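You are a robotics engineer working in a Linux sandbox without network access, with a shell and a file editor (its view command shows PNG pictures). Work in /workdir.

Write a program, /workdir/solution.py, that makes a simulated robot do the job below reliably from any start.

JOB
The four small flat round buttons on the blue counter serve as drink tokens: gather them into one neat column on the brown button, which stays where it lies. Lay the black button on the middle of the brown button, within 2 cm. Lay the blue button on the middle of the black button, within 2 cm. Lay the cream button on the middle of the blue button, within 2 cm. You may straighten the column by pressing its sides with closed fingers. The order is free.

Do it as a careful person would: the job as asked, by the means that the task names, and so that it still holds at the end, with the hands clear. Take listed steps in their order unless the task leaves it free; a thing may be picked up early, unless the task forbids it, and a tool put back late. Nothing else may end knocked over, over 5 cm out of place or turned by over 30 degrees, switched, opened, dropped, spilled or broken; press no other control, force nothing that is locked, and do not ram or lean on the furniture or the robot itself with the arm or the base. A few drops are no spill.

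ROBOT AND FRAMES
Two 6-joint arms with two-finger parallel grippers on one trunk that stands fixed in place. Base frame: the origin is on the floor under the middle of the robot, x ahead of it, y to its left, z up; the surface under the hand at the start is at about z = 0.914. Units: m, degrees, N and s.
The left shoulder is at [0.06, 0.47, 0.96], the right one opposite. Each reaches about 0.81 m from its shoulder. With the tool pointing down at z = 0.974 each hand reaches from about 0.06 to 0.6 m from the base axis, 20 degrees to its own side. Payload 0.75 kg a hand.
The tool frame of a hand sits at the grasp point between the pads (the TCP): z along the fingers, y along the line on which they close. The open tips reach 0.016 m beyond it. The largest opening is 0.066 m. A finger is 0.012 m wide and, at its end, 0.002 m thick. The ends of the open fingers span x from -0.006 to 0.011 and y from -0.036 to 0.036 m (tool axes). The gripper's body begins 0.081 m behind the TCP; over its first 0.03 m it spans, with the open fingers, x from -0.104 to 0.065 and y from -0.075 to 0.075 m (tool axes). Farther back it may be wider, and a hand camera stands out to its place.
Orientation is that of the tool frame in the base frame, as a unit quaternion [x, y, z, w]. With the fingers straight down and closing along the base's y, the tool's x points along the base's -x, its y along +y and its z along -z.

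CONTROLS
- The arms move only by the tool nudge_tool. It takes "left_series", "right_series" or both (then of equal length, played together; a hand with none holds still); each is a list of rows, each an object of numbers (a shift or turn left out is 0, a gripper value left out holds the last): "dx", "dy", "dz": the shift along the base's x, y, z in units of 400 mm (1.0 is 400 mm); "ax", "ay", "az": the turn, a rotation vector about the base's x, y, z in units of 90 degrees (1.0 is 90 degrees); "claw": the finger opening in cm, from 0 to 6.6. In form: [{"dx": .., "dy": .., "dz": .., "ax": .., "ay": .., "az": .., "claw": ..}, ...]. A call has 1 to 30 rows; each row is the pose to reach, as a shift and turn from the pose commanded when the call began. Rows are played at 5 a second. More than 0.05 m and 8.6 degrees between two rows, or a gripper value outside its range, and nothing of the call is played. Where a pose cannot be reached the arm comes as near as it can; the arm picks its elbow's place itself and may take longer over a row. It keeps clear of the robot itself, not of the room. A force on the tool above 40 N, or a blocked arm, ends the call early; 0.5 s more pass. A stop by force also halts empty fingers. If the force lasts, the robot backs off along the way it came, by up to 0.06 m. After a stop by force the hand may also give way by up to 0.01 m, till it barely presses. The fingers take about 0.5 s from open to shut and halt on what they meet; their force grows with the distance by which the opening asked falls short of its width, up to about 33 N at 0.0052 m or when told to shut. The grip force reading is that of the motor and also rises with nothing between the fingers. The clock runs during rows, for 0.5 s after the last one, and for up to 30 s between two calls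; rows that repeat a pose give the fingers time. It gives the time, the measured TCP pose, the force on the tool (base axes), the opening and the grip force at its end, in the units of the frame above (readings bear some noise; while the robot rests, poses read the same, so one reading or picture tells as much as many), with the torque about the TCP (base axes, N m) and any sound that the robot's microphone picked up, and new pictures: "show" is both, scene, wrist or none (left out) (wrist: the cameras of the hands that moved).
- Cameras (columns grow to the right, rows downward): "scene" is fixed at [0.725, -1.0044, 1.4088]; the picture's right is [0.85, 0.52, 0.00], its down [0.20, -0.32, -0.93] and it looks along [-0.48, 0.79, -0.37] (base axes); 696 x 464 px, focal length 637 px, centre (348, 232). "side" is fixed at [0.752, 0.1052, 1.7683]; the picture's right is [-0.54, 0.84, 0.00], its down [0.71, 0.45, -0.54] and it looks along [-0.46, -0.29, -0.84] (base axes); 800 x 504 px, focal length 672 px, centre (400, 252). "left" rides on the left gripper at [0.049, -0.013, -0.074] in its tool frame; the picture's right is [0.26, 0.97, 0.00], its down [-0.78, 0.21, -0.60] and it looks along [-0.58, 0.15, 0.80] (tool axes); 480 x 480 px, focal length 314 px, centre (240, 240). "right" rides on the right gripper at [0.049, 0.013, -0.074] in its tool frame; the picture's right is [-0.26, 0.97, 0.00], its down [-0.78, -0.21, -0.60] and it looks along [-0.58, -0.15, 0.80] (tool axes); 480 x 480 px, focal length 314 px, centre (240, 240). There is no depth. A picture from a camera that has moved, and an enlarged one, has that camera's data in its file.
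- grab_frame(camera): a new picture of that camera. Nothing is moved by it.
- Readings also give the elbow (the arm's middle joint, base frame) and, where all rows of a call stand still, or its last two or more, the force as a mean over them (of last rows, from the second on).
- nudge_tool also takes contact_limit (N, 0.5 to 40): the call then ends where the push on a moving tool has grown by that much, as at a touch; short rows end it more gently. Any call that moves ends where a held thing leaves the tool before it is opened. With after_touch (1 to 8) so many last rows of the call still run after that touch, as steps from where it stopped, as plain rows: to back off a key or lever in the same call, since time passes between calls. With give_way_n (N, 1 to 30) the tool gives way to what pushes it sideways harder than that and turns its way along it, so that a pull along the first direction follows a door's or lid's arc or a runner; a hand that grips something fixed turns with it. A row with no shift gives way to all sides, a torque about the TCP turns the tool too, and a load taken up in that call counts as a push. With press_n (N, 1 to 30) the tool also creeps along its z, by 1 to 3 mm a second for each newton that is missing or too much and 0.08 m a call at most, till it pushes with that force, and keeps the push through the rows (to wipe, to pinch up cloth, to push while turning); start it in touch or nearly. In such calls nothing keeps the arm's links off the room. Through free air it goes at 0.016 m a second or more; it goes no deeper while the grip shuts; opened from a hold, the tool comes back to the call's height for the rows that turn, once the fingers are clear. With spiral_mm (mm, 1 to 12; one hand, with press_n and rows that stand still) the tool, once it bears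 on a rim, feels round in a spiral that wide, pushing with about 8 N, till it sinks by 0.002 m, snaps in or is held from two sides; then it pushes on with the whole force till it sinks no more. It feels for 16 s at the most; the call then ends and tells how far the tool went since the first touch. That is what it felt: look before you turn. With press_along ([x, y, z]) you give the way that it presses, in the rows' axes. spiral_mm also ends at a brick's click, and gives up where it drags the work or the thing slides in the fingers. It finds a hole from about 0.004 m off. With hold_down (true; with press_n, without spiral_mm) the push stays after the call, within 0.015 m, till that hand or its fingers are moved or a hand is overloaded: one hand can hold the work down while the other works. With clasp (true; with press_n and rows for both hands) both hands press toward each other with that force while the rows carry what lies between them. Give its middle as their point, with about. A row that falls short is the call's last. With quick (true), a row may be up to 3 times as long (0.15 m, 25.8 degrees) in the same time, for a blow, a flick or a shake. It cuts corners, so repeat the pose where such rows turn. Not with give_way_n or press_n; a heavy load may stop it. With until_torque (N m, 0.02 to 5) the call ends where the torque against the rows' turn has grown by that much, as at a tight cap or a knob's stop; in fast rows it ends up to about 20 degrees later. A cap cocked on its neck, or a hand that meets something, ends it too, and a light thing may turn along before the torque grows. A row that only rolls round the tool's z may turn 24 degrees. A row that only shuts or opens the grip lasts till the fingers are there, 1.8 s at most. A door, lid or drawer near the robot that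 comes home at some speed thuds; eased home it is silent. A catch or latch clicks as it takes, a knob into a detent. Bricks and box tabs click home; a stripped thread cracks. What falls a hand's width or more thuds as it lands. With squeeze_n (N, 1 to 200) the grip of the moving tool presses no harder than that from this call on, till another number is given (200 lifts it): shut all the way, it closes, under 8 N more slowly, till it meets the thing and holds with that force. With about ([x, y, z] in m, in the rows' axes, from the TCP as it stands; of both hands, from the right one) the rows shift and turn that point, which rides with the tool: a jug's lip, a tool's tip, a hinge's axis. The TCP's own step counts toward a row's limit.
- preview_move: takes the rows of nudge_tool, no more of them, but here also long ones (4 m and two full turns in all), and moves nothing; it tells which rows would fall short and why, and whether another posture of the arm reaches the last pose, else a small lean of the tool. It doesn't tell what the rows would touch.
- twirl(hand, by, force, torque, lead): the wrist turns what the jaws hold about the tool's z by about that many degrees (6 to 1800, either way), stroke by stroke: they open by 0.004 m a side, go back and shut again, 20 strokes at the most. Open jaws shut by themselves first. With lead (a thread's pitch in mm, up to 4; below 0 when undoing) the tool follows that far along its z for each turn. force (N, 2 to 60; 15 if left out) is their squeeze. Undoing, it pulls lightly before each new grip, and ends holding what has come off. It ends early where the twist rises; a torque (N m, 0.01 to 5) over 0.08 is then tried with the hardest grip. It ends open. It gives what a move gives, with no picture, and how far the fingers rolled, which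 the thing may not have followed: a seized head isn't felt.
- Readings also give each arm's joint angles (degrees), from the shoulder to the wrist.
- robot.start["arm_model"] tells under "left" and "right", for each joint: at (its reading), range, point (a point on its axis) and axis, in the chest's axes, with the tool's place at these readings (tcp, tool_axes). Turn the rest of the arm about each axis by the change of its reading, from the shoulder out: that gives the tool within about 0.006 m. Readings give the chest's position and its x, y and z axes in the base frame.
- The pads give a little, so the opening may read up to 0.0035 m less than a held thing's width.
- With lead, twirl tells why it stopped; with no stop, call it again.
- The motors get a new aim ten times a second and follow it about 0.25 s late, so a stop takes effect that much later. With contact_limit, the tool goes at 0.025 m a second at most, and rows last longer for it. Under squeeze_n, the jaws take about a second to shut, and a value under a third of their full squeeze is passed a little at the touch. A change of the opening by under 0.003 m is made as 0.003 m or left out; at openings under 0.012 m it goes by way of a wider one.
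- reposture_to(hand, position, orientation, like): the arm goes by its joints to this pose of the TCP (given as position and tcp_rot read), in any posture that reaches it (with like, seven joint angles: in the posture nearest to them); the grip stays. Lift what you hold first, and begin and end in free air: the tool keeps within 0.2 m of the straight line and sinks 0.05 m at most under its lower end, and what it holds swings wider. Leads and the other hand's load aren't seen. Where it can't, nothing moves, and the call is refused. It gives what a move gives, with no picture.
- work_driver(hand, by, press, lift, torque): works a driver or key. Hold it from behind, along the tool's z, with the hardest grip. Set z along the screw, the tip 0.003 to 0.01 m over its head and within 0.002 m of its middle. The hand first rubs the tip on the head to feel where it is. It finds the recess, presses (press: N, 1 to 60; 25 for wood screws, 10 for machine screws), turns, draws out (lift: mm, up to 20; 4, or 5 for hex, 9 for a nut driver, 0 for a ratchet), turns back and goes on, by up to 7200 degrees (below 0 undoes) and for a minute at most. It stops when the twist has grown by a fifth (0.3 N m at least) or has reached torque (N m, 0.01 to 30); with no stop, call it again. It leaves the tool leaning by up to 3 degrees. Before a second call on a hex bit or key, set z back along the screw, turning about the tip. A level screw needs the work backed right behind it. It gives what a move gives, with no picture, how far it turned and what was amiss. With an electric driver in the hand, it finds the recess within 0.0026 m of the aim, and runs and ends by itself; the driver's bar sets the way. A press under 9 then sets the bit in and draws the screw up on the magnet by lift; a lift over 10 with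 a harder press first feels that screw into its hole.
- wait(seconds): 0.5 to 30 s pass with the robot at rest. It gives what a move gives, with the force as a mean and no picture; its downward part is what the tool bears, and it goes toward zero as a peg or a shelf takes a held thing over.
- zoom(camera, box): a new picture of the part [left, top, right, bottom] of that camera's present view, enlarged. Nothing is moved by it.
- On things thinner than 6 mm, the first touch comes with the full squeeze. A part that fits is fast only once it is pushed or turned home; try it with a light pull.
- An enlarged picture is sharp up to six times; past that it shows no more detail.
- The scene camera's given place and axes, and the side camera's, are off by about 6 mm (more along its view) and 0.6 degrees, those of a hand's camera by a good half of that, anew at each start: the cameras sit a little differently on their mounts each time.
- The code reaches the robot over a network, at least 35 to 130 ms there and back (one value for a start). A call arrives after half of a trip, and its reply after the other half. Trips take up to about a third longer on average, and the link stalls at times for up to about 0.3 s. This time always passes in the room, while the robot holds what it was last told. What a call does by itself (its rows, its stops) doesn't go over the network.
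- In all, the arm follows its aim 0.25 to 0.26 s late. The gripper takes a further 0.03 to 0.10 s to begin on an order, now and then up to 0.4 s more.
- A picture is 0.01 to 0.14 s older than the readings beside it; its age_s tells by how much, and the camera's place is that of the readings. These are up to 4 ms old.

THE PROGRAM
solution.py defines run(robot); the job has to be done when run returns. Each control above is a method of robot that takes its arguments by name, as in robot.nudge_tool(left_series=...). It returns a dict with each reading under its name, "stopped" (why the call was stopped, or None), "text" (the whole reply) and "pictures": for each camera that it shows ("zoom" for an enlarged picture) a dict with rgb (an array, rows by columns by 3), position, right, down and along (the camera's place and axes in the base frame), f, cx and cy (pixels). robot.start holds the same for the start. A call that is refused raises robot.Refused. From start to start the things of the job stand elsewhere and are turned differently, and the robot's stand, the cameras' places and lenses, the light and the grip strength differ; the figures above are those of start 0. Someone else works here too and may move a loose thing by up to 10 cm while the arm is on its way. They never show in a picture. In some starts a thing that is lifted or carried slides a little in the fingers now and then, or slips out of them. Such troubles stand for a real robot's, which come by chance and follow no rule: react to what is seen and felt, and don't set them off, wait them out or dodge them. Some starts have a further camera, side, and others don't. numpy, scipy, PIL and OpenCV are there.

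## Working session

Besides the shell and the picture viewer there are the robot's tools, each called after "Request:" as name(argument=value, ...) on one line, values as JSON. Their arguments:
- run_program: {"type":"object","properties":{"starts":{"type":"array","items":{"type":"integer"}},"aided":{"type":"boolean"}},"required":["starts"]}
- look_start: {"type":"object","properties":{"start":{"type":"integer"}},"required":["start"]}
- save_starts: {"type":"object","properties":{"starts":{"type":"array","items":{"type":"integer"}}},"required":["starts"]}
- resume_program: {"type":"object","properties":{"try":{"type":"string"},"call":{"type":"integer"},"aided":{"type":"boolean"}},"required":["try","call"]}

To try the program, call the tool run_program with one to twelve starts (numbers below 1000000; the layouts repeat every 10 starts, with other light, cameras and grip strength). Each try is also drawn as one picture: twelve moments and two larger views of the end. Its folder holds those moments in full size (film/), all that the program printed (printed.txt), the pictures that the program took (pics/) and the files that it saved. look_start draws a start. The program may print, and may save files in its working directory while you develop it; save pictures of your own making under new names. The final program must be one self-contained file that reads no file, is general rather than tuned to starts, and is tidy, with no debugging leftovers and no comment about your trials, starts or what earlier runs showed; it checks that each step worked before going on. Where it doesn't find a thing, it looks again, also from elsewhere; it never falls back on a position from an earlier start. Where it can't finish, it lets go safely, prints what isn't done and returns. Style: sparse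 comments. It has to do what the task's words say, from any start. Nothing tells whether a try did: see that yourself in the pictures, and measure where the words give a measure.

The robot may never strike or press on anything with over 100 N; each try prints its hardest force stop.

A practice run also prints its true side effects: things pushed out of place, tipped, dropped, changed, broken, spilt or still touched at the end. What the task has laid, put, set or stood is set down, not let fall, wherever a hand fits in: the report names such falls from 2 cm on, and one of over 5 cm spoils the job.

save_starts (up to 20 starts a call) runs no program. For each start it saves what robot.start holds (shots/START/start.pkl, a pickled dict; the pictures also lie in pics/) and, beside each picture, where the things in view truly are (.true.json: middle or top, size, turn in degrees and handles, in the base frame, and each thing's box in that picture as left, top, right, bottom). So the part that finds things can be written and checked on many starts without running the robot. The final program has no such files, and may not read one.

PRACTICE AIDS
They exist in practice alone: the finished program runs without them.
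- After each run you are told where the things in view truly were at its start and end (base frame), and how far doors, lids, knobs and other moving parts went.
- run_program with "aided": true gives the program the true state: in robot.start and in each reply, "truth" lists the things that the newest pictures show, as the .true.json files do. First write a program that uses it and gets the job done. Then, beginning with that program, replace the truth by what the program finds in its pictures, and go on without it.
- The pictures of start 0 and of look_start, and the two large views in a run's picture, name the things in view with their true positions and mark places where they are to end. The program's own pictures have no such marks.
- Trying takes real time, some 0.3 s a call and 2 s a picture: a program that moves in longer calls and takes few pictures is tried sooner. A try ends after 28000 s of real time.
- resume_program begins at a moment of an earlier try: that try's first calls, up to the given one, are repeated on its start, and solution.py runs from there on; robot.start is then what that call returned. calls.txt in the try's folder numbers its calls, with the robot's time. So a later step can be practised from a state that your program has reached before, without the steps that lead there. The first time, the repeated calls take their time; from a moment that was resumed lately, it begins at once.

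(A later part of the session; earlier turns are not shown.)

```bash
cd /workdir; cat > tools/mm.py <<'E'
import sys,cv2,numpy as np
out,cols,sz=sys.argv[1],int(sys.argv[2]),int(sys.argv[3])
ims=[]
for f in sys.argv[4:]:
    im=cv2.imread(f); h,w=im.shape[:2]; k=sz/max(h,w)
    im=cv2.resize(im,(int(w*k),int(h*k)),interpolation=cv2.INTER_AREA)
    c=np.zeros((sz,sz,3),np.uint8); c[:im.shape[0],:im.shape[1]]=im
    cv2.putText(c,f.split('/')[-1][:-4],(3,14),0,0.5,(0,255,255),1); ims.append(c)
while len(ims)%cols: ims.append(np.zeros((sz,sz,3),np.uint8))
cv2.imwrite(out,np.vstack([np.hstack(ims[i:i+cols]) for i in range(0,len(ims),cols)]),[1,92])
E
P=runs/002_start0/pics; python3 tools/mm.py view/a.jpg 3 480 $P/{002,004,008,009,062}_left.png $P/063_zoom.png $P/{074,076,078}_left.png; cat $P/063_zoom.json; head -8 runs/002_start0/calls.txt | cut -c1-200
```

```text
{"position": [0.3667, 0.1887, 1.0253], "right": [0.4522, 0.8883, -0.0808], "down": [0.5922, -0.2313, 0.7719], "along": [0.667, -0.3968, -0.6306], "f": 940.7, "cx": 240.0, "cy": 420.0, "age_s": 0.037}1 0.2 s preview_move
2 2.4 s nudge_tool
3 3.6 s nudge_tool
4 4.9 s nudge_tool
5 6.5 s nudge_tool
6 8.2 s nudge_tool
7 9.8 s nudge_tool
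8 11.4 s nudge_tool
```

View /workdir/view/a.jpg

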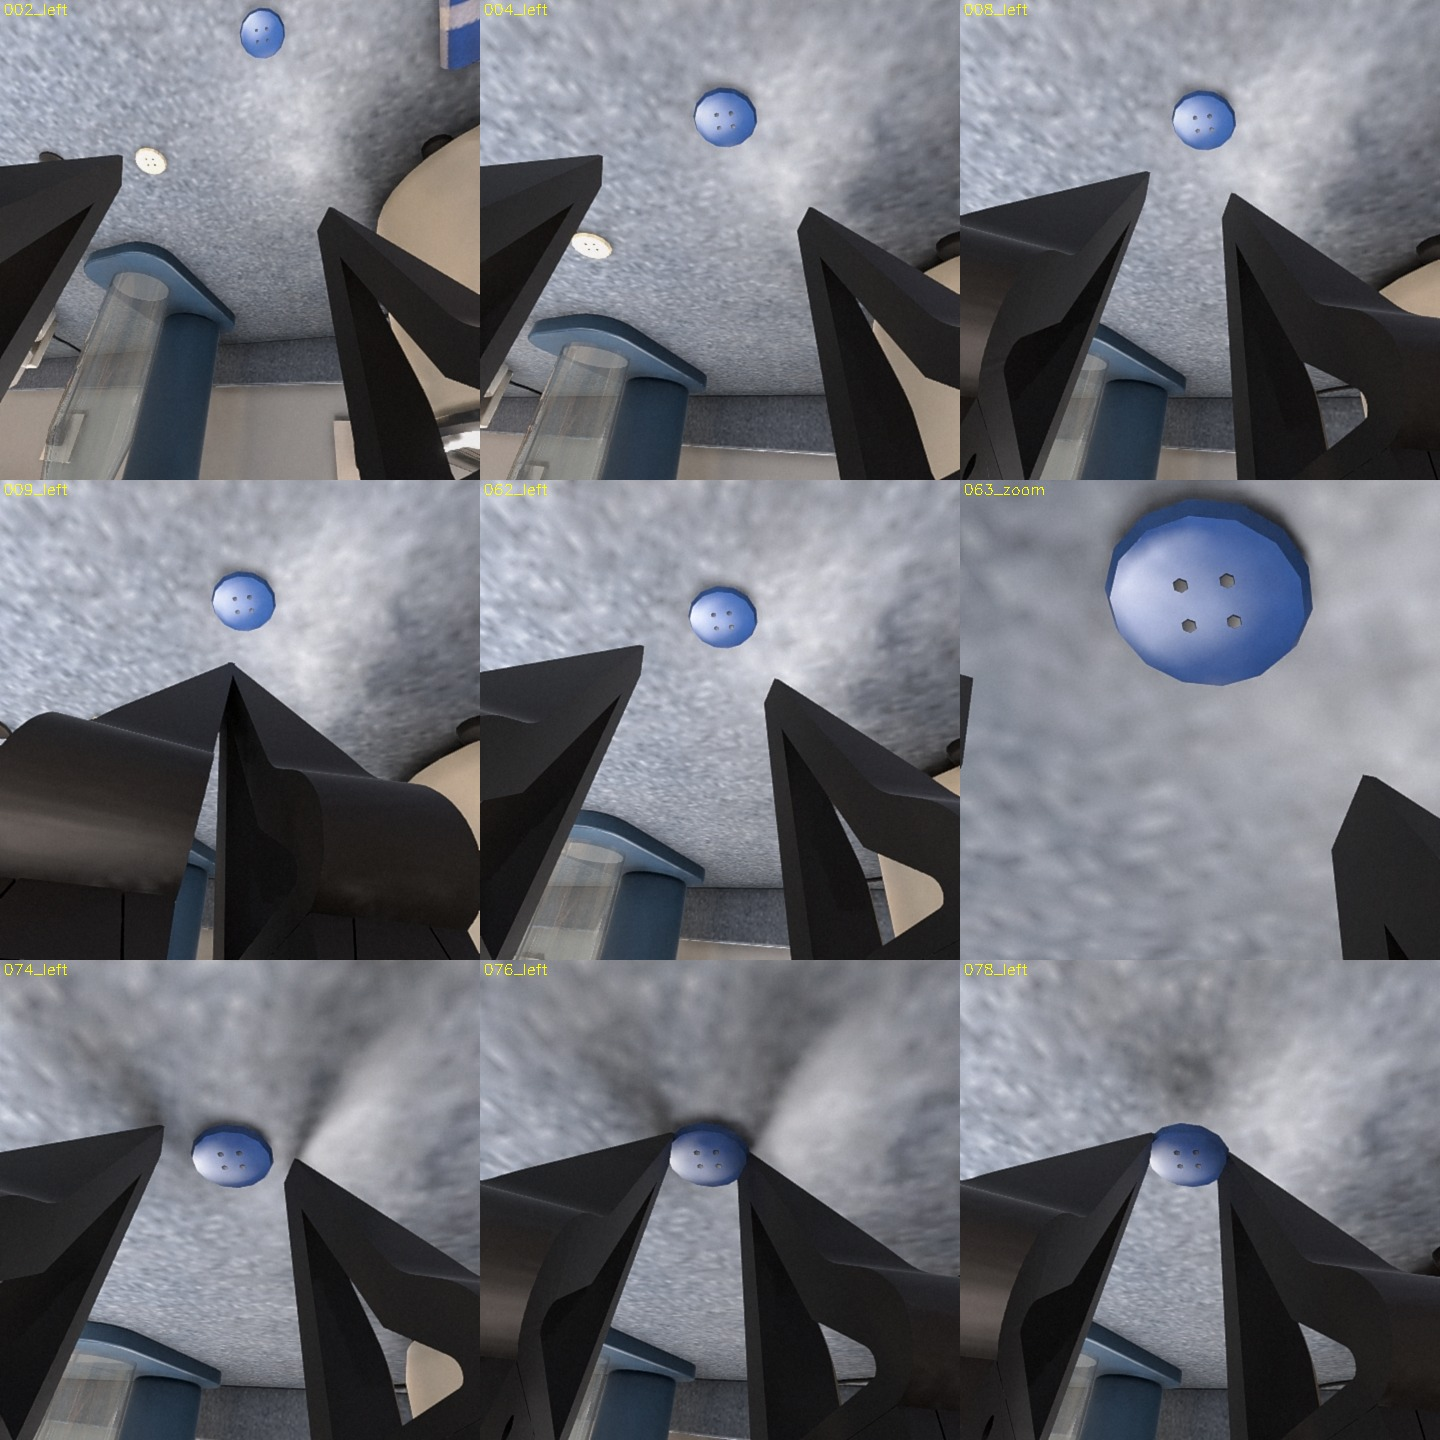

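```bash
cd /workdir; cat > tools/kin.py <<'E'
import numpy as np
from scipy.spatial.transform import Rotation as Rot
class Kin:
    def __init__(s,m,chest):
        k=[0,1,3,4,5,6]
        s.q0=np.radians(np.array(m['at'])[k]); s.ax=np.array(m['axis'])[k]; s.ax/=np.linalg.norm(s.ax,axis=1)[:,None]
        s.pt=np.array(m['point'])[k]+chest; s.tcp=np.array(m['tcp'])+chest; s.R0=Rot.from_matrix(np.array(m['tool_axes']).T).as_matrix()
    def fk(s,q):
        R=np.eye(3); t=np.zeros(3); A=[];P=[]
        for a,p,d in zip(s.ax,s.pt,q-s.q0):
            A.append(R@a); P.append(R@p+t)
            r=Rot.from_rotvec(a*d).as_matrix()
            t=t+R@(p-r@p); R=R@r
        x=R@s.tcp+t
        A=np.array(A);P=np.array(P)
        return x,R@s.R0,np.vstack([np.cross(A,x-P).T,A.T])
    def ik(s,p,R,q):
        q=q.copy()
        for _ in range(30):
            x,r,J=s.fk(q)
            e=np.r_[p-x,Rot.from_matrix(R@r.T).as_rotvec()]
            if np.abs(e).max()<1e-7:break
            q+=np.linalg.solve(J.T@J+1e-6*np.eye(6),J.T@e)
        return q
E
cat > tools/a1.py <<'E'
import sys; sys.path.insert(0,'tools')
from base import *; from kin import Kin
st=pickle.load(open('shots/0/start.pkl','rb')); log=pickle.load(open('runs/002_start0/log.pkl','rb'))
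K=Kin(st['arm_model']['left'],np.array([0,0,0.96]))
for e in log:
    if 'cp' not in e: continue
    L=e['reply']; q=np.radians(np.array(L['left_joint angles'])[[0,1,3,4,5,6]])
    x,R,_=K.fk(q); p=np.array(L['left_position']); Rm=Rot.from_quat(L['left_tcp_rot']).as_matrix()
    qm=K.ik(p,Rm,q); qc=K.ik(e['cp'],e['cR'],q)
    print(f"{e['tag']:8s}",np.round((x-p)*1000,1),np.round(np.degrees(qm),2),np.round(np.degrees(qc-qm),2))
E
python3 tools/a1.py; python3 -c "
import cv2
im=cv2.imread('runs/002_start0/pics/063_zoom.png')[0:230,130:370]
cv2.imwrite('view/a.png',cv2.resize(im,None,fx=3,fy=3,interpolation=cv2.INTER_CUBIC))"
```

```text
hi       [ 0.4  0.2 -0.5] [40.76 14.43 70.33  0.77 80.07 -0.43] [ 0.22  0.34  0.71 -0.77 -0.83  0.38]
mid      [-0.   0.  -0.3] [40.69 14.46 80.3   0.93 70.29 -0.78] [ 0.3   0.4   0.16 -0.92 -0.56  0.73]
low      [-0.4 -0.4  0.4] [40.55 15.16 86.69  0.95 63.   -1.14] [ 0.43  0.93 -0.28 -0.94 -0.45  1.09]
claw     [ 0.  -0.1  0.7] [40.51 15.24 86.77  0.96 62.83 -1.19] [ 0.48  0.84 -0.36 -0.96 -0.27  1.14]
claw     [ 0.   0.2 -0.2] [40.52 15.29 86.79  1.   62.88 -1.2 ] [ 0.47  0.8  -0.38 -1.   -0.32  1.15]
claw     [-0.2 -0.3  0.2] [40.42 15.31 86.83  1.19 62.89 -1.36] [ 0.57  0.78 -0.42 -1.19 -0.34  1.31]
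claw     [-0.2 -0.4 -0. ] [40.46 15.27 86.96  1.06 62.84 -1.27] [ 0.52  0.82 -0.55 -1.06 -0.28  1.22]
claw     [-0.1 -0.4  0.3] [40.47 15.26 87.02  1.06 62.78 -1.27] [ 0.51  0.82 -0.61 -1.05 -0.22  1.21]
st0 2    [-0.2 -0.1 -0.5] [40.32 15.48 86.84  1.23 63.06 -1.47] [ 0.49  0.89 -0.85 -1.17 -0.37  1.23]
st0 4    [ 0.1 -0.1  0.5] [40.2  15.88 86.36  1.18 63.29 -1.57] [ 0.44  0.77 -0.8  -1.08 -0.46  1.14]
st0 6    [ 0.3  0.6 -0.3] [40.09 16.07 86.1   1.16 63.25 -1.57] [ 0.38  0.87 -0.97 -1.   -0.27  0.95]
st0 8    [0.1 0.2 0.4] [39.93 16.43 85.63  1.2  63.37 -1.75] [ 0.38  0.81 -0.93 -1.   -0.25  0.94]
st0 6    [-0.1  0.3  0.2] [39.92 16.41 85.63  1.21 63.38 -1.76] [ 0.56  0.53 -0.5  -1.05 -0.4   1.14]
st0 4    [-0.3 -0.1  0.1] [40.06 16.46 85.53  1.22 63.55 -1.73] [ 0.58  0.2   0.03 -1.12 -0.72  1.3 ]
st0 2    [-0.4  0.   0. ] [40.15 16.48 85.67  1.28 63.59 -1.66] [ 0.67 -0.11  0.32 -1.23 -0.9   1.42]
st0 0    [0.3 0.3 0.1] [40.3  16.38 86.16  1.32 63.43 -1.48] [ 0.69 -0.3   0.26 -1.32 -0.88  1.43]
st0 -2   [ 0.4 -0.1  0.3] [40.6  16.42 86.5   1.25 63.4  -1.17] [ 0.56 -0.63  0.33 -1.3  -0.98  1.31]
st0 -4   [-0.1  0.6 -0.4] [40.73 16.37 87.    1.26 63.06 -1.05] [ 0.61 -0.85  0.25 -1.36 -0.78  1.38]
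st0 -6   [ 0.  -0.4 -0.1] [40.85 16.34 87.38  1.24 63.08 -0.88] [ 0.66 -1.1   0.28 -1.39 -0.93  1.41]
st0 -4   [-0.2 -0.1  0.2] [40.86 16.32 87.4   1.24 63.07 -0.87] [ 0.48 -0.81 -0.15 -1.33 -0.79  1.21]
st0 -2   [-0.   0.   0.6] [40.76 16.33 87.38  1.2  62.99 -0.85] [ 0.4  -0.53 -0.54 -1.25 -0.57  0.99]
st0 0    [-0.3 -0.1  0.1] [40.68 16.34 87.14  1.06 63.14 -0.88] [ 0.31 -0.26 -0.73 -1.06 -0.58  0.83]
st1 2    [ 0.2 -0.1  0.3] [40.51 16.35 87.08  1.1  63.2  -1.06] [ 0.28 -0.51 -0.3  -1.04 -0.76  0.79]
st1 4    [ 0.1 -0.2  0.2] [40.2  16.29 87.17  1.16 63.06 -1.54] [ 0.38 -0.69 -0.03 -1.04 -0.74  1.05]
st1 6    [ 0.3 -0.2  0.3] [40.01 16.27 87.3   1.19 62.95 -1.6 ] [ 0.37 -0.93  0.2  -1.01 -0.74  0.88]
st1 8    [-0.1  0.3 -0.4] [39.85 16.32 87.39  1.2  63.07 -1.75] [ 0.32 -1.22  0.46 -0.96 -0.98  0.81]
st1 6    [-0.1  0.2  0.3] [39.84 16.3  87.39  1.2  63.08 -1.77] [ 0.54 -0.96  0.1  -1.02 -0.88  1.05]
st1 4    [-0.1  0.   0.3] [39.95 16.21 87.55  1.15 62.9  -1.79] [ 0.63 -0.62 -0.41 -1.03 -0.58  1.29]
st1 2    [ 0.1 -0.1  0.3] [40.21 16.18 87.4   1.28 62.91 -1.58] [ 0.58 -0.34 -0.62 -1.22 -0.47  1.3 ]
st1 0    [0.6 0.  0.3] [40.31 16.19 86.86  1.41 63.14 -1.52] [ 0.68 -0.1  -0.45 -1.4  -0.59  1.46]
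st1 -2   [0.3 0.1 0.6] [40.62 16.23 86.65  1.24 63.08 -1.15] [ 0.57  0.1  -0.61 -1.29 -0.41  1.31]
st1 -4   [-0.   0.   0.1] [40.68 16.2  86.21  1.26 63.28 -1.12] [ 0.7   0.38 -0.54 -1.37 -0.49  1.51]
st1 -6   [0.3 0.1 0.7] [40.89 16.22 86.    1.22 63.22 -0.79] [ 0.69  0.62 -0.71 -1.38 -0.3   1.39]
st1 -4   [ 0.6 -0.1  0.2] [40.89 16.23 85.93  1.21 63.27 -0.79] [ 0.49  0.35 -0.26 -1.33 -0.47  1.17]
st1 -2   [-0.1 -0.1 -0.3] [40.78 16.28 85.87  1.1  63.33 -0.71] [ 0.4   0.05  0.17 -1.16 -0.65  0.88]
st1 0    [-0.  -0.2 -0.2] [40.56 16.23 86.27  1.15 63.24 -1.06] [ 0.43 -0.15  0.14 -1.15 -0.68  1.01]
st2 2    [-0.1 -0.2 -0.2] [40.54 16.25 86.25  1.2  63.35 -1.1 ] [ 0.45 -0.25 -0.11 -1.19 -0.45  1.05]
st2 4    [-0.1 -0.2 -0.1] [40.53 16.23 86.3   1.21 63.68 -1.11] [ 0.46 -0.31 -0.43 -1.2  -0.42  1.06]
st2 6    [ 0.1  0.6 -0.5] [40.56 16.26 86.2   1.12 63.9  -1.05] [ 0.43 -0.41 -0.6  -1.12 -0.29  1.  ]
st2 8    [ 0.3  0.4 -0.3] [40.54 16.27 85.79  1.17 64.41 -1.07] [ 0.45 -0.5  -0.47 -1.16 -0.44  1.02]
st2 6    [0.1 0.5 0.2] [40.55 16.23 85.8   1.12 64.32 -1.04] [ 0.44 -0.39 -0.21 -1.12 -0.71  0.99]
st2 4    [0.2 0.4 0.3] [40.53 16.17 85.92  1.16 64.02 -1.08] [ 0.45 -0.25 -0.05 -1.16 -0.76  1.03]
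st2 2    [0.5 0.6 0.4] [40.56 16.25 85.89  1.19 63.7  -1.06] [ 0.43 -0.25  0.25 -1.18 -0.8   1.01]
st2 0    [0.2 0.1 0.3] [40.5  16.23 86.1   1.16 63.41 -1.12] [ 0.48 -0.14  0.31 -1.16 -0.86  1.07]
st2 -2   [ 0.6 -0.1  0.8] [40.5  16.24 86.58  1.21 63.04 -1.15] [ 0.49 -0.07  0.1  -1.21 -0.83  1.1 ]
st2 -4   [0.3 0.  0.6] [40.52 16.2  86.71  1.12 62.73 -1.1 ] [ 0.47  0.05  0.23 -1.12 -0.87  1.05]
st2 -6   [0.2 0.3 0.1] [40.49 16.27 86.7   1.26 62.62 -1.22] [ 0.5   0.08  0.5  -1.25 -1.12  1.17]
st2 -4   [ 0.2 -0.2  0.6] [40.52 16.2  87.    1.12 62.43 -1.1 ] [ 0.46  0.06 -0.06 -1.12 -0.58  1.05]
st2 -2   [ 0.3 -0.3  0.7] [40.52 16.18 87.06  1.13 62.4  -1.1 ] [ 0.46 -0.01 -0.38 -1.12 -0.2   1.05]
st2 0    [-0.1 -0.   0.5] [40.5  16.24 86.93  1.18 62.94 -1.14] [ 0.49 -0.16 -0.52 -1.18 -0.38  1.09]
lower    [-0.   0.1  0.2] [40.49 16.25 88.07  1.27 60.91 -1.26] [ 0.5   0.53  0.26 -1.26 -0.97  1.21]
h0.035   [-0.1  0.1  0.4] [40.51 16.52 89.39  1.18 59.1  -1.13] [ 0.48  0.78  0.14 -1.17 -0.89  1.07]
h0.03    [ 0.1 -0.1  0.4] [40.5  16.81 90.07  1.19 58.13 -1.16] [ 0.49  0.78  0.03 -1.19 -0.77  1.11]
h0.026   [-0.1  0.1  0.2] [40.5  17.05 90.47  1.2  57.49 -1.17] [ 0.49  0.77  0.08 -1.2  -0.81  1.12]
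h0.022   [-0.2  0.3  0.1] [40.52 17.31 90.92  1.16 56.68 -1.15] [ 0.46  0.76  0.06 -1.15 -0.67  1.1 ]
h0.018   [0. 0. 0.] [40.51 17.54 91.31  1.17 56.05 -1.17] [ 0.47  0.78  0.1  -1.17 -0.73  1.12]
h0.014   [-0.1  0.2 -0.4] [40.52 17.86 91.69  1.18 55.35 -1.19] [ 0.47  0.72  0.13 -1.17 -0.7   1.14]
h0.01    [ 0.1  0.1 -0.1] [40.51 17.9  92.18  1.2  54.83 -1.32] [ 0.47  0.95  0.04 -1.2  -0.85  1.27]
h0.006   [ 0.1 -0.1  0.1] [40.49 17.93 92.15  1.21 54.83 -1.34] [ 0.49  1.19  0.46 -1.21 -1.51  1.29]
h0.002   [ 0.2 -0.3  0.6] [40.52 17.7  92.61  1.14 54.12 -1.19] [ 0.47  1.71  0.38 -1.13 -1.47  1.14]
h-0.002  [ 0.2 -0.3  0.5] [40.48 17.49 93.01  1.24 53.53 -1.07] [ 0.51  2.21  0.36 -1.24 -1.54  1.02]
close    [-0.6  0.2 -0.4] [39.84 17.68 92.81  0.99 53.19 -1.48] [ 1.14  2.02  0.55 -0.99 -1.2   1.42]
lift     [-0.1 -0.3  0. ] [40.62 17.74 88.11  0.97 61.18 -0.79] [ 0.37 -1.21 -0.4  -0.96 -0.37  0.74]
```

View /workdir/view/a.png

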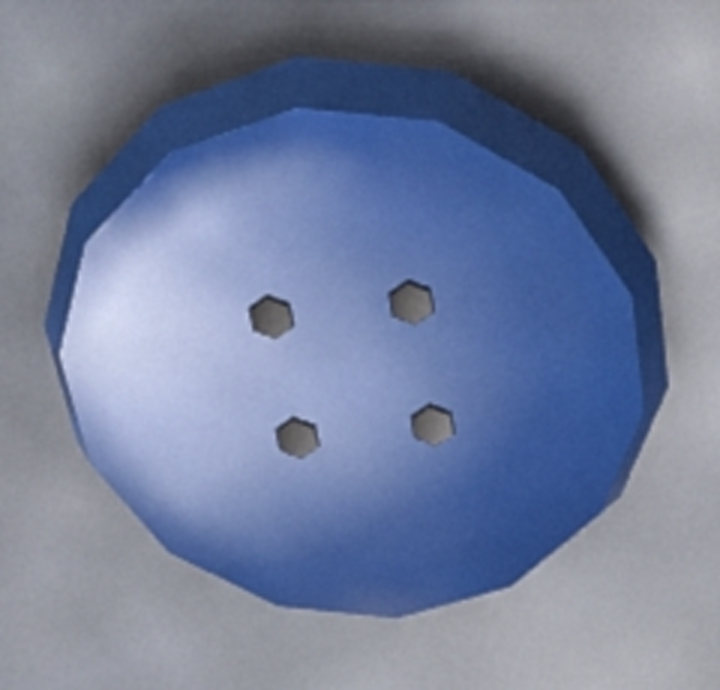

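```bash
cd /workdir; cat > tools/a2.py <<'E'
import sys; sys.path.insert(0,'tools')
from base import *
from scipy.optimize import least_squares
log=pickle.load(open('runs/002_start0/log.pkl','rb'))
pics=[(e['tag'],e['reply']['pictures']['left'],e['reply']) for e in log if 'left' in e['reply'].get('pictures',{})]
print([t for t,_,_ in pics])
print([ (t['name'],t.get('box')) for t in pics[0][2]['truth']] if isinstance(pics[0][2]['truth'],list) else pics[0][2]['truth'].keys())
def cam(p):
    R=Rot.from_matrix(np.array([p['right'],p['down'],p['along']]).T).as_matrix()
    K=np.array([[p['f'],0,p['cx']-.5],[0,p['f'],p['cy']-.5],[0,0,1]])
    return K,R,np.array(p['position'])
def proj(c,X):
    K,R,C=c; u=((X-C)@R)@K.T; return u[...,:2]/u[...,2:]
def back(c,u,z=0.914):
    K,R,C=c; d=np.c_[u,np.ones(len(u))]@np.linalg.inv(K).T@R.T
    return C+d*((z-C[2])/d[:,2])[:,None]
def top(p,c,ctr,half=0.11,res=0.0005):
    g=np.arange(-half,half,res); X=np.stack([*np.meshgrid(ctr[0]+g,ctr[1]+g),np.full((len(g),len(g)),0.914)],-1)
    u=proj(c,X).astype(np.float32)
    im=cv2.cvtColor(p['rgb'],cv2.COLOR_RGB2GRAY).astype(np.float32)
    w=cv2.remap(im,u[...,0],u[...,1],cv2.INTER_LINEAR)
    ok=(w>60)&(((X-c[2])@c[1])[...,2]>0.02)
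    ok=cv2.erode(ok.astype(np.uint8),np.ones((9,9),np.uint8))
    l=np.log(w+5); m=ok.astype(np.float32)
    hp=cv2.GaussianBlur(l,(0,0),1.2)-cv2.GaussianBlur(l*m,(0,0),6)/(cv2.GaussianBlur(m,(0,0),6)+1e-6)
    return hp*m,ok,X
def match(pa,pb,ca,cb,ctr,S):
    A,oa,X=top(pa,ca,ctr); B,ob,_=top(pb,cb,ctr); r=20; out=[]
    for y in range(r+S,len(A)-r-S,16):
        for x in range(r+S,len(A)-r-S,16):
            if not oa[y-r:y+r+1,x-r:x+r+1].all(): continue
            m=cv2.matchTemplate(B[y-r-S:y+r+S+1,x-r-S:x+r+S+1],A[y-r:y+r+1,x-r:x+r+1],cv2.TM_CCOEFF_NORMED)
            _,v,_,(i,j)=cv2.minMaxLoc(m)
            if v<0.55 or not(0<i<2*S and 0<j<2*S): continue
            if not ob[y-S+j-r:y-S+j+r+1,x-S+i-r:x-S+i+r+1].all(): continue
            dx=0.5*(m[j,i-1]-m[j,i+1])/(m[j,i-1]-2*v+m[j,i+1]); dy=0.5*(m[j-1,i]-m[j+1,i])/(m[j-1,i]-2*v+m[j+1,i])
            out.append((X[y,x],X[y,x]+0.0005*np.array([i-S+dx,j-S+dy,0]),v))
    return proj(ca,np.array([o[0] for o in out])),proj(cb,np.array([o[1] for o in out])),np.median([o[2] for o in out])
def solve(pa,pb,ctr):
    a0,b0=cam(pa),cam(pb)
    def cams(x):
        E=Rot.from_rotvec([x[0],x[1],0]).as_matrix(); D=Rot.from_rotvec(x[2:5]).as_matrix()
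        return (a0[0],E@a0[1],a0[2]),(b0[0],D@E@b0[1],b0[2]+x[5:8])
    x=np.zeros(8)
    for S in (16,5,3):
        ca,cb=cams(x); ua,ub,v=match(pa,pb,ca,cb,ctr,S)
        def f(x):
            ca,cb=cams(x); return (back(ca,ua)-back(cb,ub))[:,:2].ravel()*1000
        r=least_squares(f,x,loss='cauchy',f_scale=0.2,x_scale=0.01); x=r.x
    print('   n',len(ua),'ncc %.2f'%v,'res %.3f'%np.median(np.abs(r.fun)),'tilt',np.degrees(x[:2]).round(2),'drot',np.degrees(x[2:5]).round(2),'dpos',(x[5:]*1000).round(1),'move',((b0[2]-a0[2])*1000).round(1))
for i,j in ((0,1),(1,2),(0,2),(2,7),(2,9),(7,10),(7,12),(10,14),(1,7)):
    print(pics[i][0],pics[j][0],end=''); solve(pics[i][1],pics[j][1],np.array([0.426,0.152]))
E
python3 tools/a2.py
```

```text
['hi', 'mid', 'low', 'claw', 'claw', 'claw', 'claw', 'lower', 'h0.035', 'h0.03', 'h0.026', 'h0.022', 'h0.018', 'h0.014', 'h0.01', 'h0.006', 'h0.002', 'h-0.002', 'close', 'lift']
[('coat button', None), ('coat button', None), ('coat button', None), ('coat button', None), ('cup of popcorn kernels', None), ('snack bowl', None), ('slow cooker heat dial', None), ('slow cooker lid', None), ('tea towel', None), ('slow cooker', None), ('soda flask', None), ('big popcorn bowl', None), ('soda maker sealing collar', None), ('small measuring beaker', None), ('egg', None), ('egg', None)]
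hi mid   n 316 ncc 0.97 res 0.030 tilt [1.02 3.66] drot [-0.51 -1.    0.1 ] dpos [-6.   3.4 -0.9] move [ -0.1   0.5 -52. ]
mid low   n 249 ncc 0.97 res 0.032 tilt [0.99 3.54] drot [-0.51 -0.95  0.09] dpos [-4.3  2.7 -0.5] move [ -0.5   1.9 -38.5]
hi low   n 223 ncc 0.96 res 0.034 tilt [-0.08  2.9 ] drot [-0.43 -1.33  0.19] dpos [-7.2  2.8 -1.4] move [ -0.6   2.4 -90.5]
low lower   n 176 ncc 0.98 res 0.027 tilt [4.86 7.69] drot [-0.75 -0.99  0.03] dpos [-4.   3.2 -0.3] move [  1.2  -1.1 -15.1]
low h0.03   n 152 ncc 0.98 res 0.030 tilt [0.72 6.41] drot [-0.36 -1.61  0.13] dpos [-6.1  1.7 -0.3] move [  0.8  -0.8 -29.4]
lower h0.026   n 138 ncc 0.98 res 0.040 tilt [2.33 4.88] drot [-0.59 -0.9   0.06] dpos [-3.2  1.9 -0.5] move [ -0.1   0.4 -18.3]
lower h0.018   n 108 ncc 0.98 res 0.030 tilt [-0.87  5.59] drot [-0.02 -1.41  0.11] dpos [-4.9  0.2 -0.6] move [  0.3   0.  -26. ]
h0.026 h0.01   n 108 ncc 0.98 res 0.026 tilt [7.5  1.71] drot [-1.48 -0.32 -0.05] dpos [-0.6  4.4 -0.2] move [ -0.2   0.  -14.9]
mid lower   n 175 ncc 0.98 res 0.039 tilt [1.2  3.56] drot [-0.76 -1.27  0.12] dpos [-5.7  3.9 -0.9] move [  0.7   0.8 -53.6]
```

```bash
cd /workdir; sed -i 's|return (back(ca,ua)-back(cb,ub))\[:,:2\].ravel()\*1000|return np.r_[(back(ca,ua)-back(cb,ub))[:,:2].ravel()*1000]|' tools/a2.py; python3 - <<'E'
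s=open('/workdir/tools/a2.py').read()
s=s.replace("ca,cb=cams(x); return np.r_[(back(ca,ua)-back(cb,ub))[:,:2].ravel()*1000]","ca,cb=cams(x); e=(back(ca,ua)-back(cb,ub))[:,:2].ravel()*1000/0.1; return np.r_[e/np.sqrt(1+(e/2)**2),x[2:5]/np.radians(0.03)]")
s=s.replace("loss='cauchy',f_scale=0.2,","")
open('/workdir/tools/a2.py','w').write(s)
E
python3 tools/a2.py | tail -9
```

```text
hi mid   n 285 ncc 0.97 res 0.318 tilt [-1.14 -0.04] drot [-0.   -0.01  0.07] dpos [ 0.2  0.1 -1. ] move [ -0.1   0.5 -52. ]
mid low   n 244 ncc 0.97 res 0.366 tilt [-1.03 -0.13] drot [-0.   -0.01  0.09] dpos [ 0.2  0.3 -0.7] move [ -0.5   1.9 -38.5]
hi low   n 212 ncc 0.95 res 0.349 tilt [-1.12 -0.04] drot [-0.   -0.01  0.16] dpos [ 0.3  0.4 -1.4] move [ -0.6   2.4 -90.5]
low lower   n 184 ncc 0.98 res 0.343 tilt [-1.07  0.35] drot [-0.   -0.01  0.01] dpos [-0.2  0.2 -0.3] move [  1.2  -1.1 -15.1]
low h0.03   n 146 ncc 0.97 res 0.395 tilt [-1.11  0.06] drot [-0.   -0.    0.04] dpos [-0.1  0.2 -0.5] move [  0.8  -0.8 -29.4]
lower h0.026   n 134 ncc 0.97 res 0.382 tilt [-1.1  -0.16] drot [-0.   -0.01  0.05] dpos [-0.2 -0.1 -0.7] move [ -0.1   0.4 -18.3]
lower h0.018   n 112 ncc 0.97 res 0.433 tilt [-1.18  0.  ] drot [-0.   -0.    0.02] dpos [-0.3  0.2 -0.7] move [  0.3   0.  -26. ]
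h0.026 h0.01   n 98 ncc 0.97 res 0.412 tilt [-1.07 -0.49] drot [-0.   -0.01  0.03] dpos [ 0.5  0.1 -0.7] move [ -0.2   0.  -14.9]
mid lower   n 160 ncc 0.97 res 0.426 tilt [-1.03 -0.04] drot [-0.   -0.01  0.11] dpos [ 0.1  0.4 -0.9] move [  0.7   0.8 -53.6]
```

```bash
cd /workdir; cat > tools/a3.py <<'E'
exec(open('tools/a2.py').read().split("for i,j in ((0,1)")[0].replace("print([t","#").replace("print([ (t","#"))
ctr=np.array([0.426,0.152])
pairs=[(0,1),(1,2),(0,2),(2,7),(2,9),(7,10),(7,12),(10,14),(1,7)]
M={}
for i,j in pairs:
    M[i,j]=match(pics[i][1],pics[j][1],cam(pics[i][1]),cam(pics[j][1]),ctr,12)[:2]
ids=sorted({i for p in pairs for i in p})
def run(free,sig):
    def cams(x):
        E=Rot.from_rotvec([x[0],x[1],0]).as_matrix(); out={}
        for n,i in enumerate(ids):
            K,R,C=cam(pics[i][1]); y=x[6+6*n:12+6*n]
            K=K.copy(); K[0,0]*=1+x[2]; K[1,1]*=1+x[2]; K[0,2]+=x[3]*313; K[1,2]+=x[4]*313
            out[i]=(K,Rot.from_rotvec(y[:3]).as_matrix()@E@R,C+y[3:])
        return out
    def und(u,x):
        d=(u-239.5)/313.6; return 239.5+313.6*d*(1+x[5]*(d**2).sum(1))[:,None]
    def f(x):
        c=cams(x); r=[]
        for (i,j),(ua,ub) in M.items():
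            e=(back(c[i],und(ua,x))-back(c[j],und(ub,x)))[:,:2].ravel()*1000/0.1; r.append(e/np.sqrt(1+(e/4)**2))
        y=x[6:].reshape(-1,6)
        return np.r_[np.concatenate(r),(y[:,:3]/np.radians(sig)).ravel(),(y[:,3:]/0.001).ravel(),x[2:6]/np.where(free,1,1e-6)]
    r=least_squares(f,np.zeros(6+6*len(ids)),x_scale=0.01); x=r.x
    print(free,sig,'res',np.median(np.abs(r.fun))*0.1,'tilt',np.degrees(x[:2]),'intr',x[2:6]); y=x[6:].reshape(-1,6)
    print(np.c_[np.degrees(y[:,:3]),y[:,3:]*1000].round(2))
run([0,0,0,0],0.3); run([1,1,1,1],0.05); run([0,0,0,1],0.05)
E
python3 tools/a3.py
```

```text
[0, 0, 0, 0] 0.3 res 0.040760620224525645 tilt [-0.639   0.6666] intr [ 0. -0.  0. -0.]
[[ 0.34  0.69 -0.21  3.39 -2.25 -1.1 ]
 [ 0.13  0.33 -0.13  1.26 -0.81 -1.86]
 [ 0.02  0.02 -0.01  0.01 -0.03 -2.08]
 [-0.03 -0.05  0.01 -0.42  0.35 -2.19]
 [-0.09 -0.14  0.04 -0.74  0.66 -2.11]
 [-0.1  -0.19  0.05 -1.08  0.53 -2.46]
 [-0.13 -0.25  0.06 -1.24  0.81 -2.4 ]
 [-0.14 -0.4   0.11 -1.15  0.7  -2.81]]
[1, 1, 1, 1] 0.05 res 0.031801159179868824 tilt [-21.1479 -31.8347] intr [-0.9834 -0.2191  0.7707  0.0037]
[[-0.09  0.06 -0.08 -2.7  -3.41  0.28]
 [ 0.    0.   -0.06 -1.01 -2.   -1.06]
 [ 0.07 -0.06  0.03  0.39 -1.26 -1.18]
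 [ 0.01  0.    0.05  0.32  0.36 -1.88]
 [ 0.01 -0.01  0.02  0.87  1.06 -1.63]
 [-0.01  0.01  0.    0.64  1.28 -1.9 ]
 [ 0.01 -0.01  0.02  0.43  1.99 -1.85]
 [-0.   -0.    0.04  1.09  1.96 -2.03]]
[0, 0, 0, 1] 0.05 res 0.04112471322566357 tilt [-1.028  -0.0684] intr [ 0.     -0.      0.     -0.0001]
[[ 0.03  0.06 -0.19  0.02 -0.58 -1.11]
 [-0.    0.04 -0.12  0.13 -0.27 -1.88]
 [ 0.01 -0.01  0.01  0.11 -0.11 -2.1 ]
 [ 0.    0.01  0.02  0.07  0.09 -2.2 ]
 [-0.01  0.01  0.06  0.06  0.23 -2.13]
 [-0.01  0.    0.05 -0.15  0.11 -2.45]
 [-0.01 -0.01  0.06 -0.19  0.29 -2.4 ]
 [-0.02 -0.09  0.1   0.08  0.18 -2.78]]
```

```bash
cd /workdir; python3 - <<'E'
import json,glob
seen={}
for s in (2,5,7,10,11,12,13,16,1,3,0):
    off={5:0.1,7:0.2}.get(s,0)
    for f in glob.glob(f'shots/{s}/pics/*.true.json'):
        for t in json.load(open(f))['things']:
            if t['name'] not in seen and 'coat' not in t['name'] and abs(t['centre'][1])<0.6:
                seen[t['name']]=1; t.pop('box',0); print(s,off,str(t)[:230])
E
```

```text
2 0 {'name': 'egg', 'centre': [0.4, -0.24, 0.939], 'size': [0.056, 0.043, 0.042], 'yaw': 90.0, 'tilt': 0, 'foot_top_z': [0.918, 0.96]}
2 0 {'name': 'egg dish', 'centre': [0.4, -0.24, 0.925], 'size': [0.12, 0.114, 0.022], 'yaw': 90.0, 'tilt': 0, 'foot_top_z': [0.914, 0.936]}
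2 0 {'name': 'slow cooker heat dial', 'centre': [0.503, 0.33, 0.966], 'handles': [[0.504, 0.33, 0.966]], 'moves': 'turns', 'axis': [-1.0, 0.0, 0.0], 'pivot': [0.513, 0.33, 0.966], 'now': 210.0, 'shut_open': [210.0, 0.0]}
2 0 {'name': 'tea towel', 'centre': [0.391, 0.38, 0.917], 'corners': [[0.294, 0.515, 0.915], [0.293, 0.242, 0.915], [0.483, 0.245, 0.916], [0.485, 0.518, 0.915]], 'top_z': 0.93, 'own_corners': [[0.485, 0.518, 0.915], [0.48, 0.519, 0.9
2 0 {'name': 'small measuring beaker', 'centre': [0.4, -0.38, 0.952], 'size': [0.052, 0.049, 0.075], 'yaw': 90.0, 'tilt': 0, 'foot_top_z': [0.914, 0.989]}
2 0 {'name': 'soda flask', 'centre': [0.625, -0.1, 1.063], 'size': [0.08, 0.076, 0.262], 'yaw': 90.0, 'tilt': 0, 'foot_top_z': [0.932, 1.194]}
2 0 {'name': 'slow cooker lid', 'centre': [0.633, 0.33, 1.119], 'size': [0.29, 0.236, 0.063], 'yaw': -90.0, 'tilt': 0, 'foot_top_z': [1.087, 1.15], 'handles': [[0.633, 0.33, 1.142]]}
2 0 {'name': 'soda maker sealing collar', 'centre': [0.613, -0.1, 1.208], 'handles': [[0.558, -0.1, 1.208]], 'moves': 'slides', 'axis': [0.0, 0.0, -1.0], 'now': 0.0, 'shut_open': [0.0, 0.008]}
2 0 {'name': 'slow cooker', 'centre': [0.633, 0.33, 1.004], 'size': [0.356, 0.236, 0.18], 'yaw': -90.0, 'tilt': 0, 'foot_top_z': [0.914, 1.094], 'handles': [[0.633, 0.165, 1.056], [0.633, 0.495, 1.056]]}
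2 0 {'name': 'linen top drawer', 'centre': [0.513, 0.311, 0.76], 'handles': [[0.27, 0.311, 0.788]], 'moves': 'slides', 'axis': [-1.0, 0.0, 0.0], 'now': -0.0, 'shut_open': [0.0, 0.4]}
2 0 {'name': 'canning drawer', 'centre': [0.513, -0.172, 0.76], 'handles': [[0.27, -0.172, 0.783]], 'moves': 'slides', 'axis': [-1.0, 0.0, 0.0], 'now': 0.0, 'shut_open': [0.0, 0.4]}
5 0.1 {'name': 'soda maker gas button', 'centre': [0.65, -0.2, 1.313], 'handles': [[0.65, -0.2, 1.32]], 'moves': 'slides', 'axis': [0.0, 0.0, -1.0], 'now': -0.0, 'shut_open': [0.0, 0.011]}
5 0.1 {'name': 'soda maker', 'centre': [0.68, -0.2, 1.104], 'size': [0.13, 0.24, 0.38], 'yaw': -90.0, 'tilt': 0, 'foot_top_z': [0.914, 1.294]}
7 0.2 {'name': 'egg cooker start button', 'centre': [0.533, -0.588, 0.936], 'handles': [[0.531, -0.588, 0.936]], 'moves': 'slides', 'axis': [1.0, 0.0, 0.0], 'now': -0.0, 'shut_open': [0.0, 0.002]}
```

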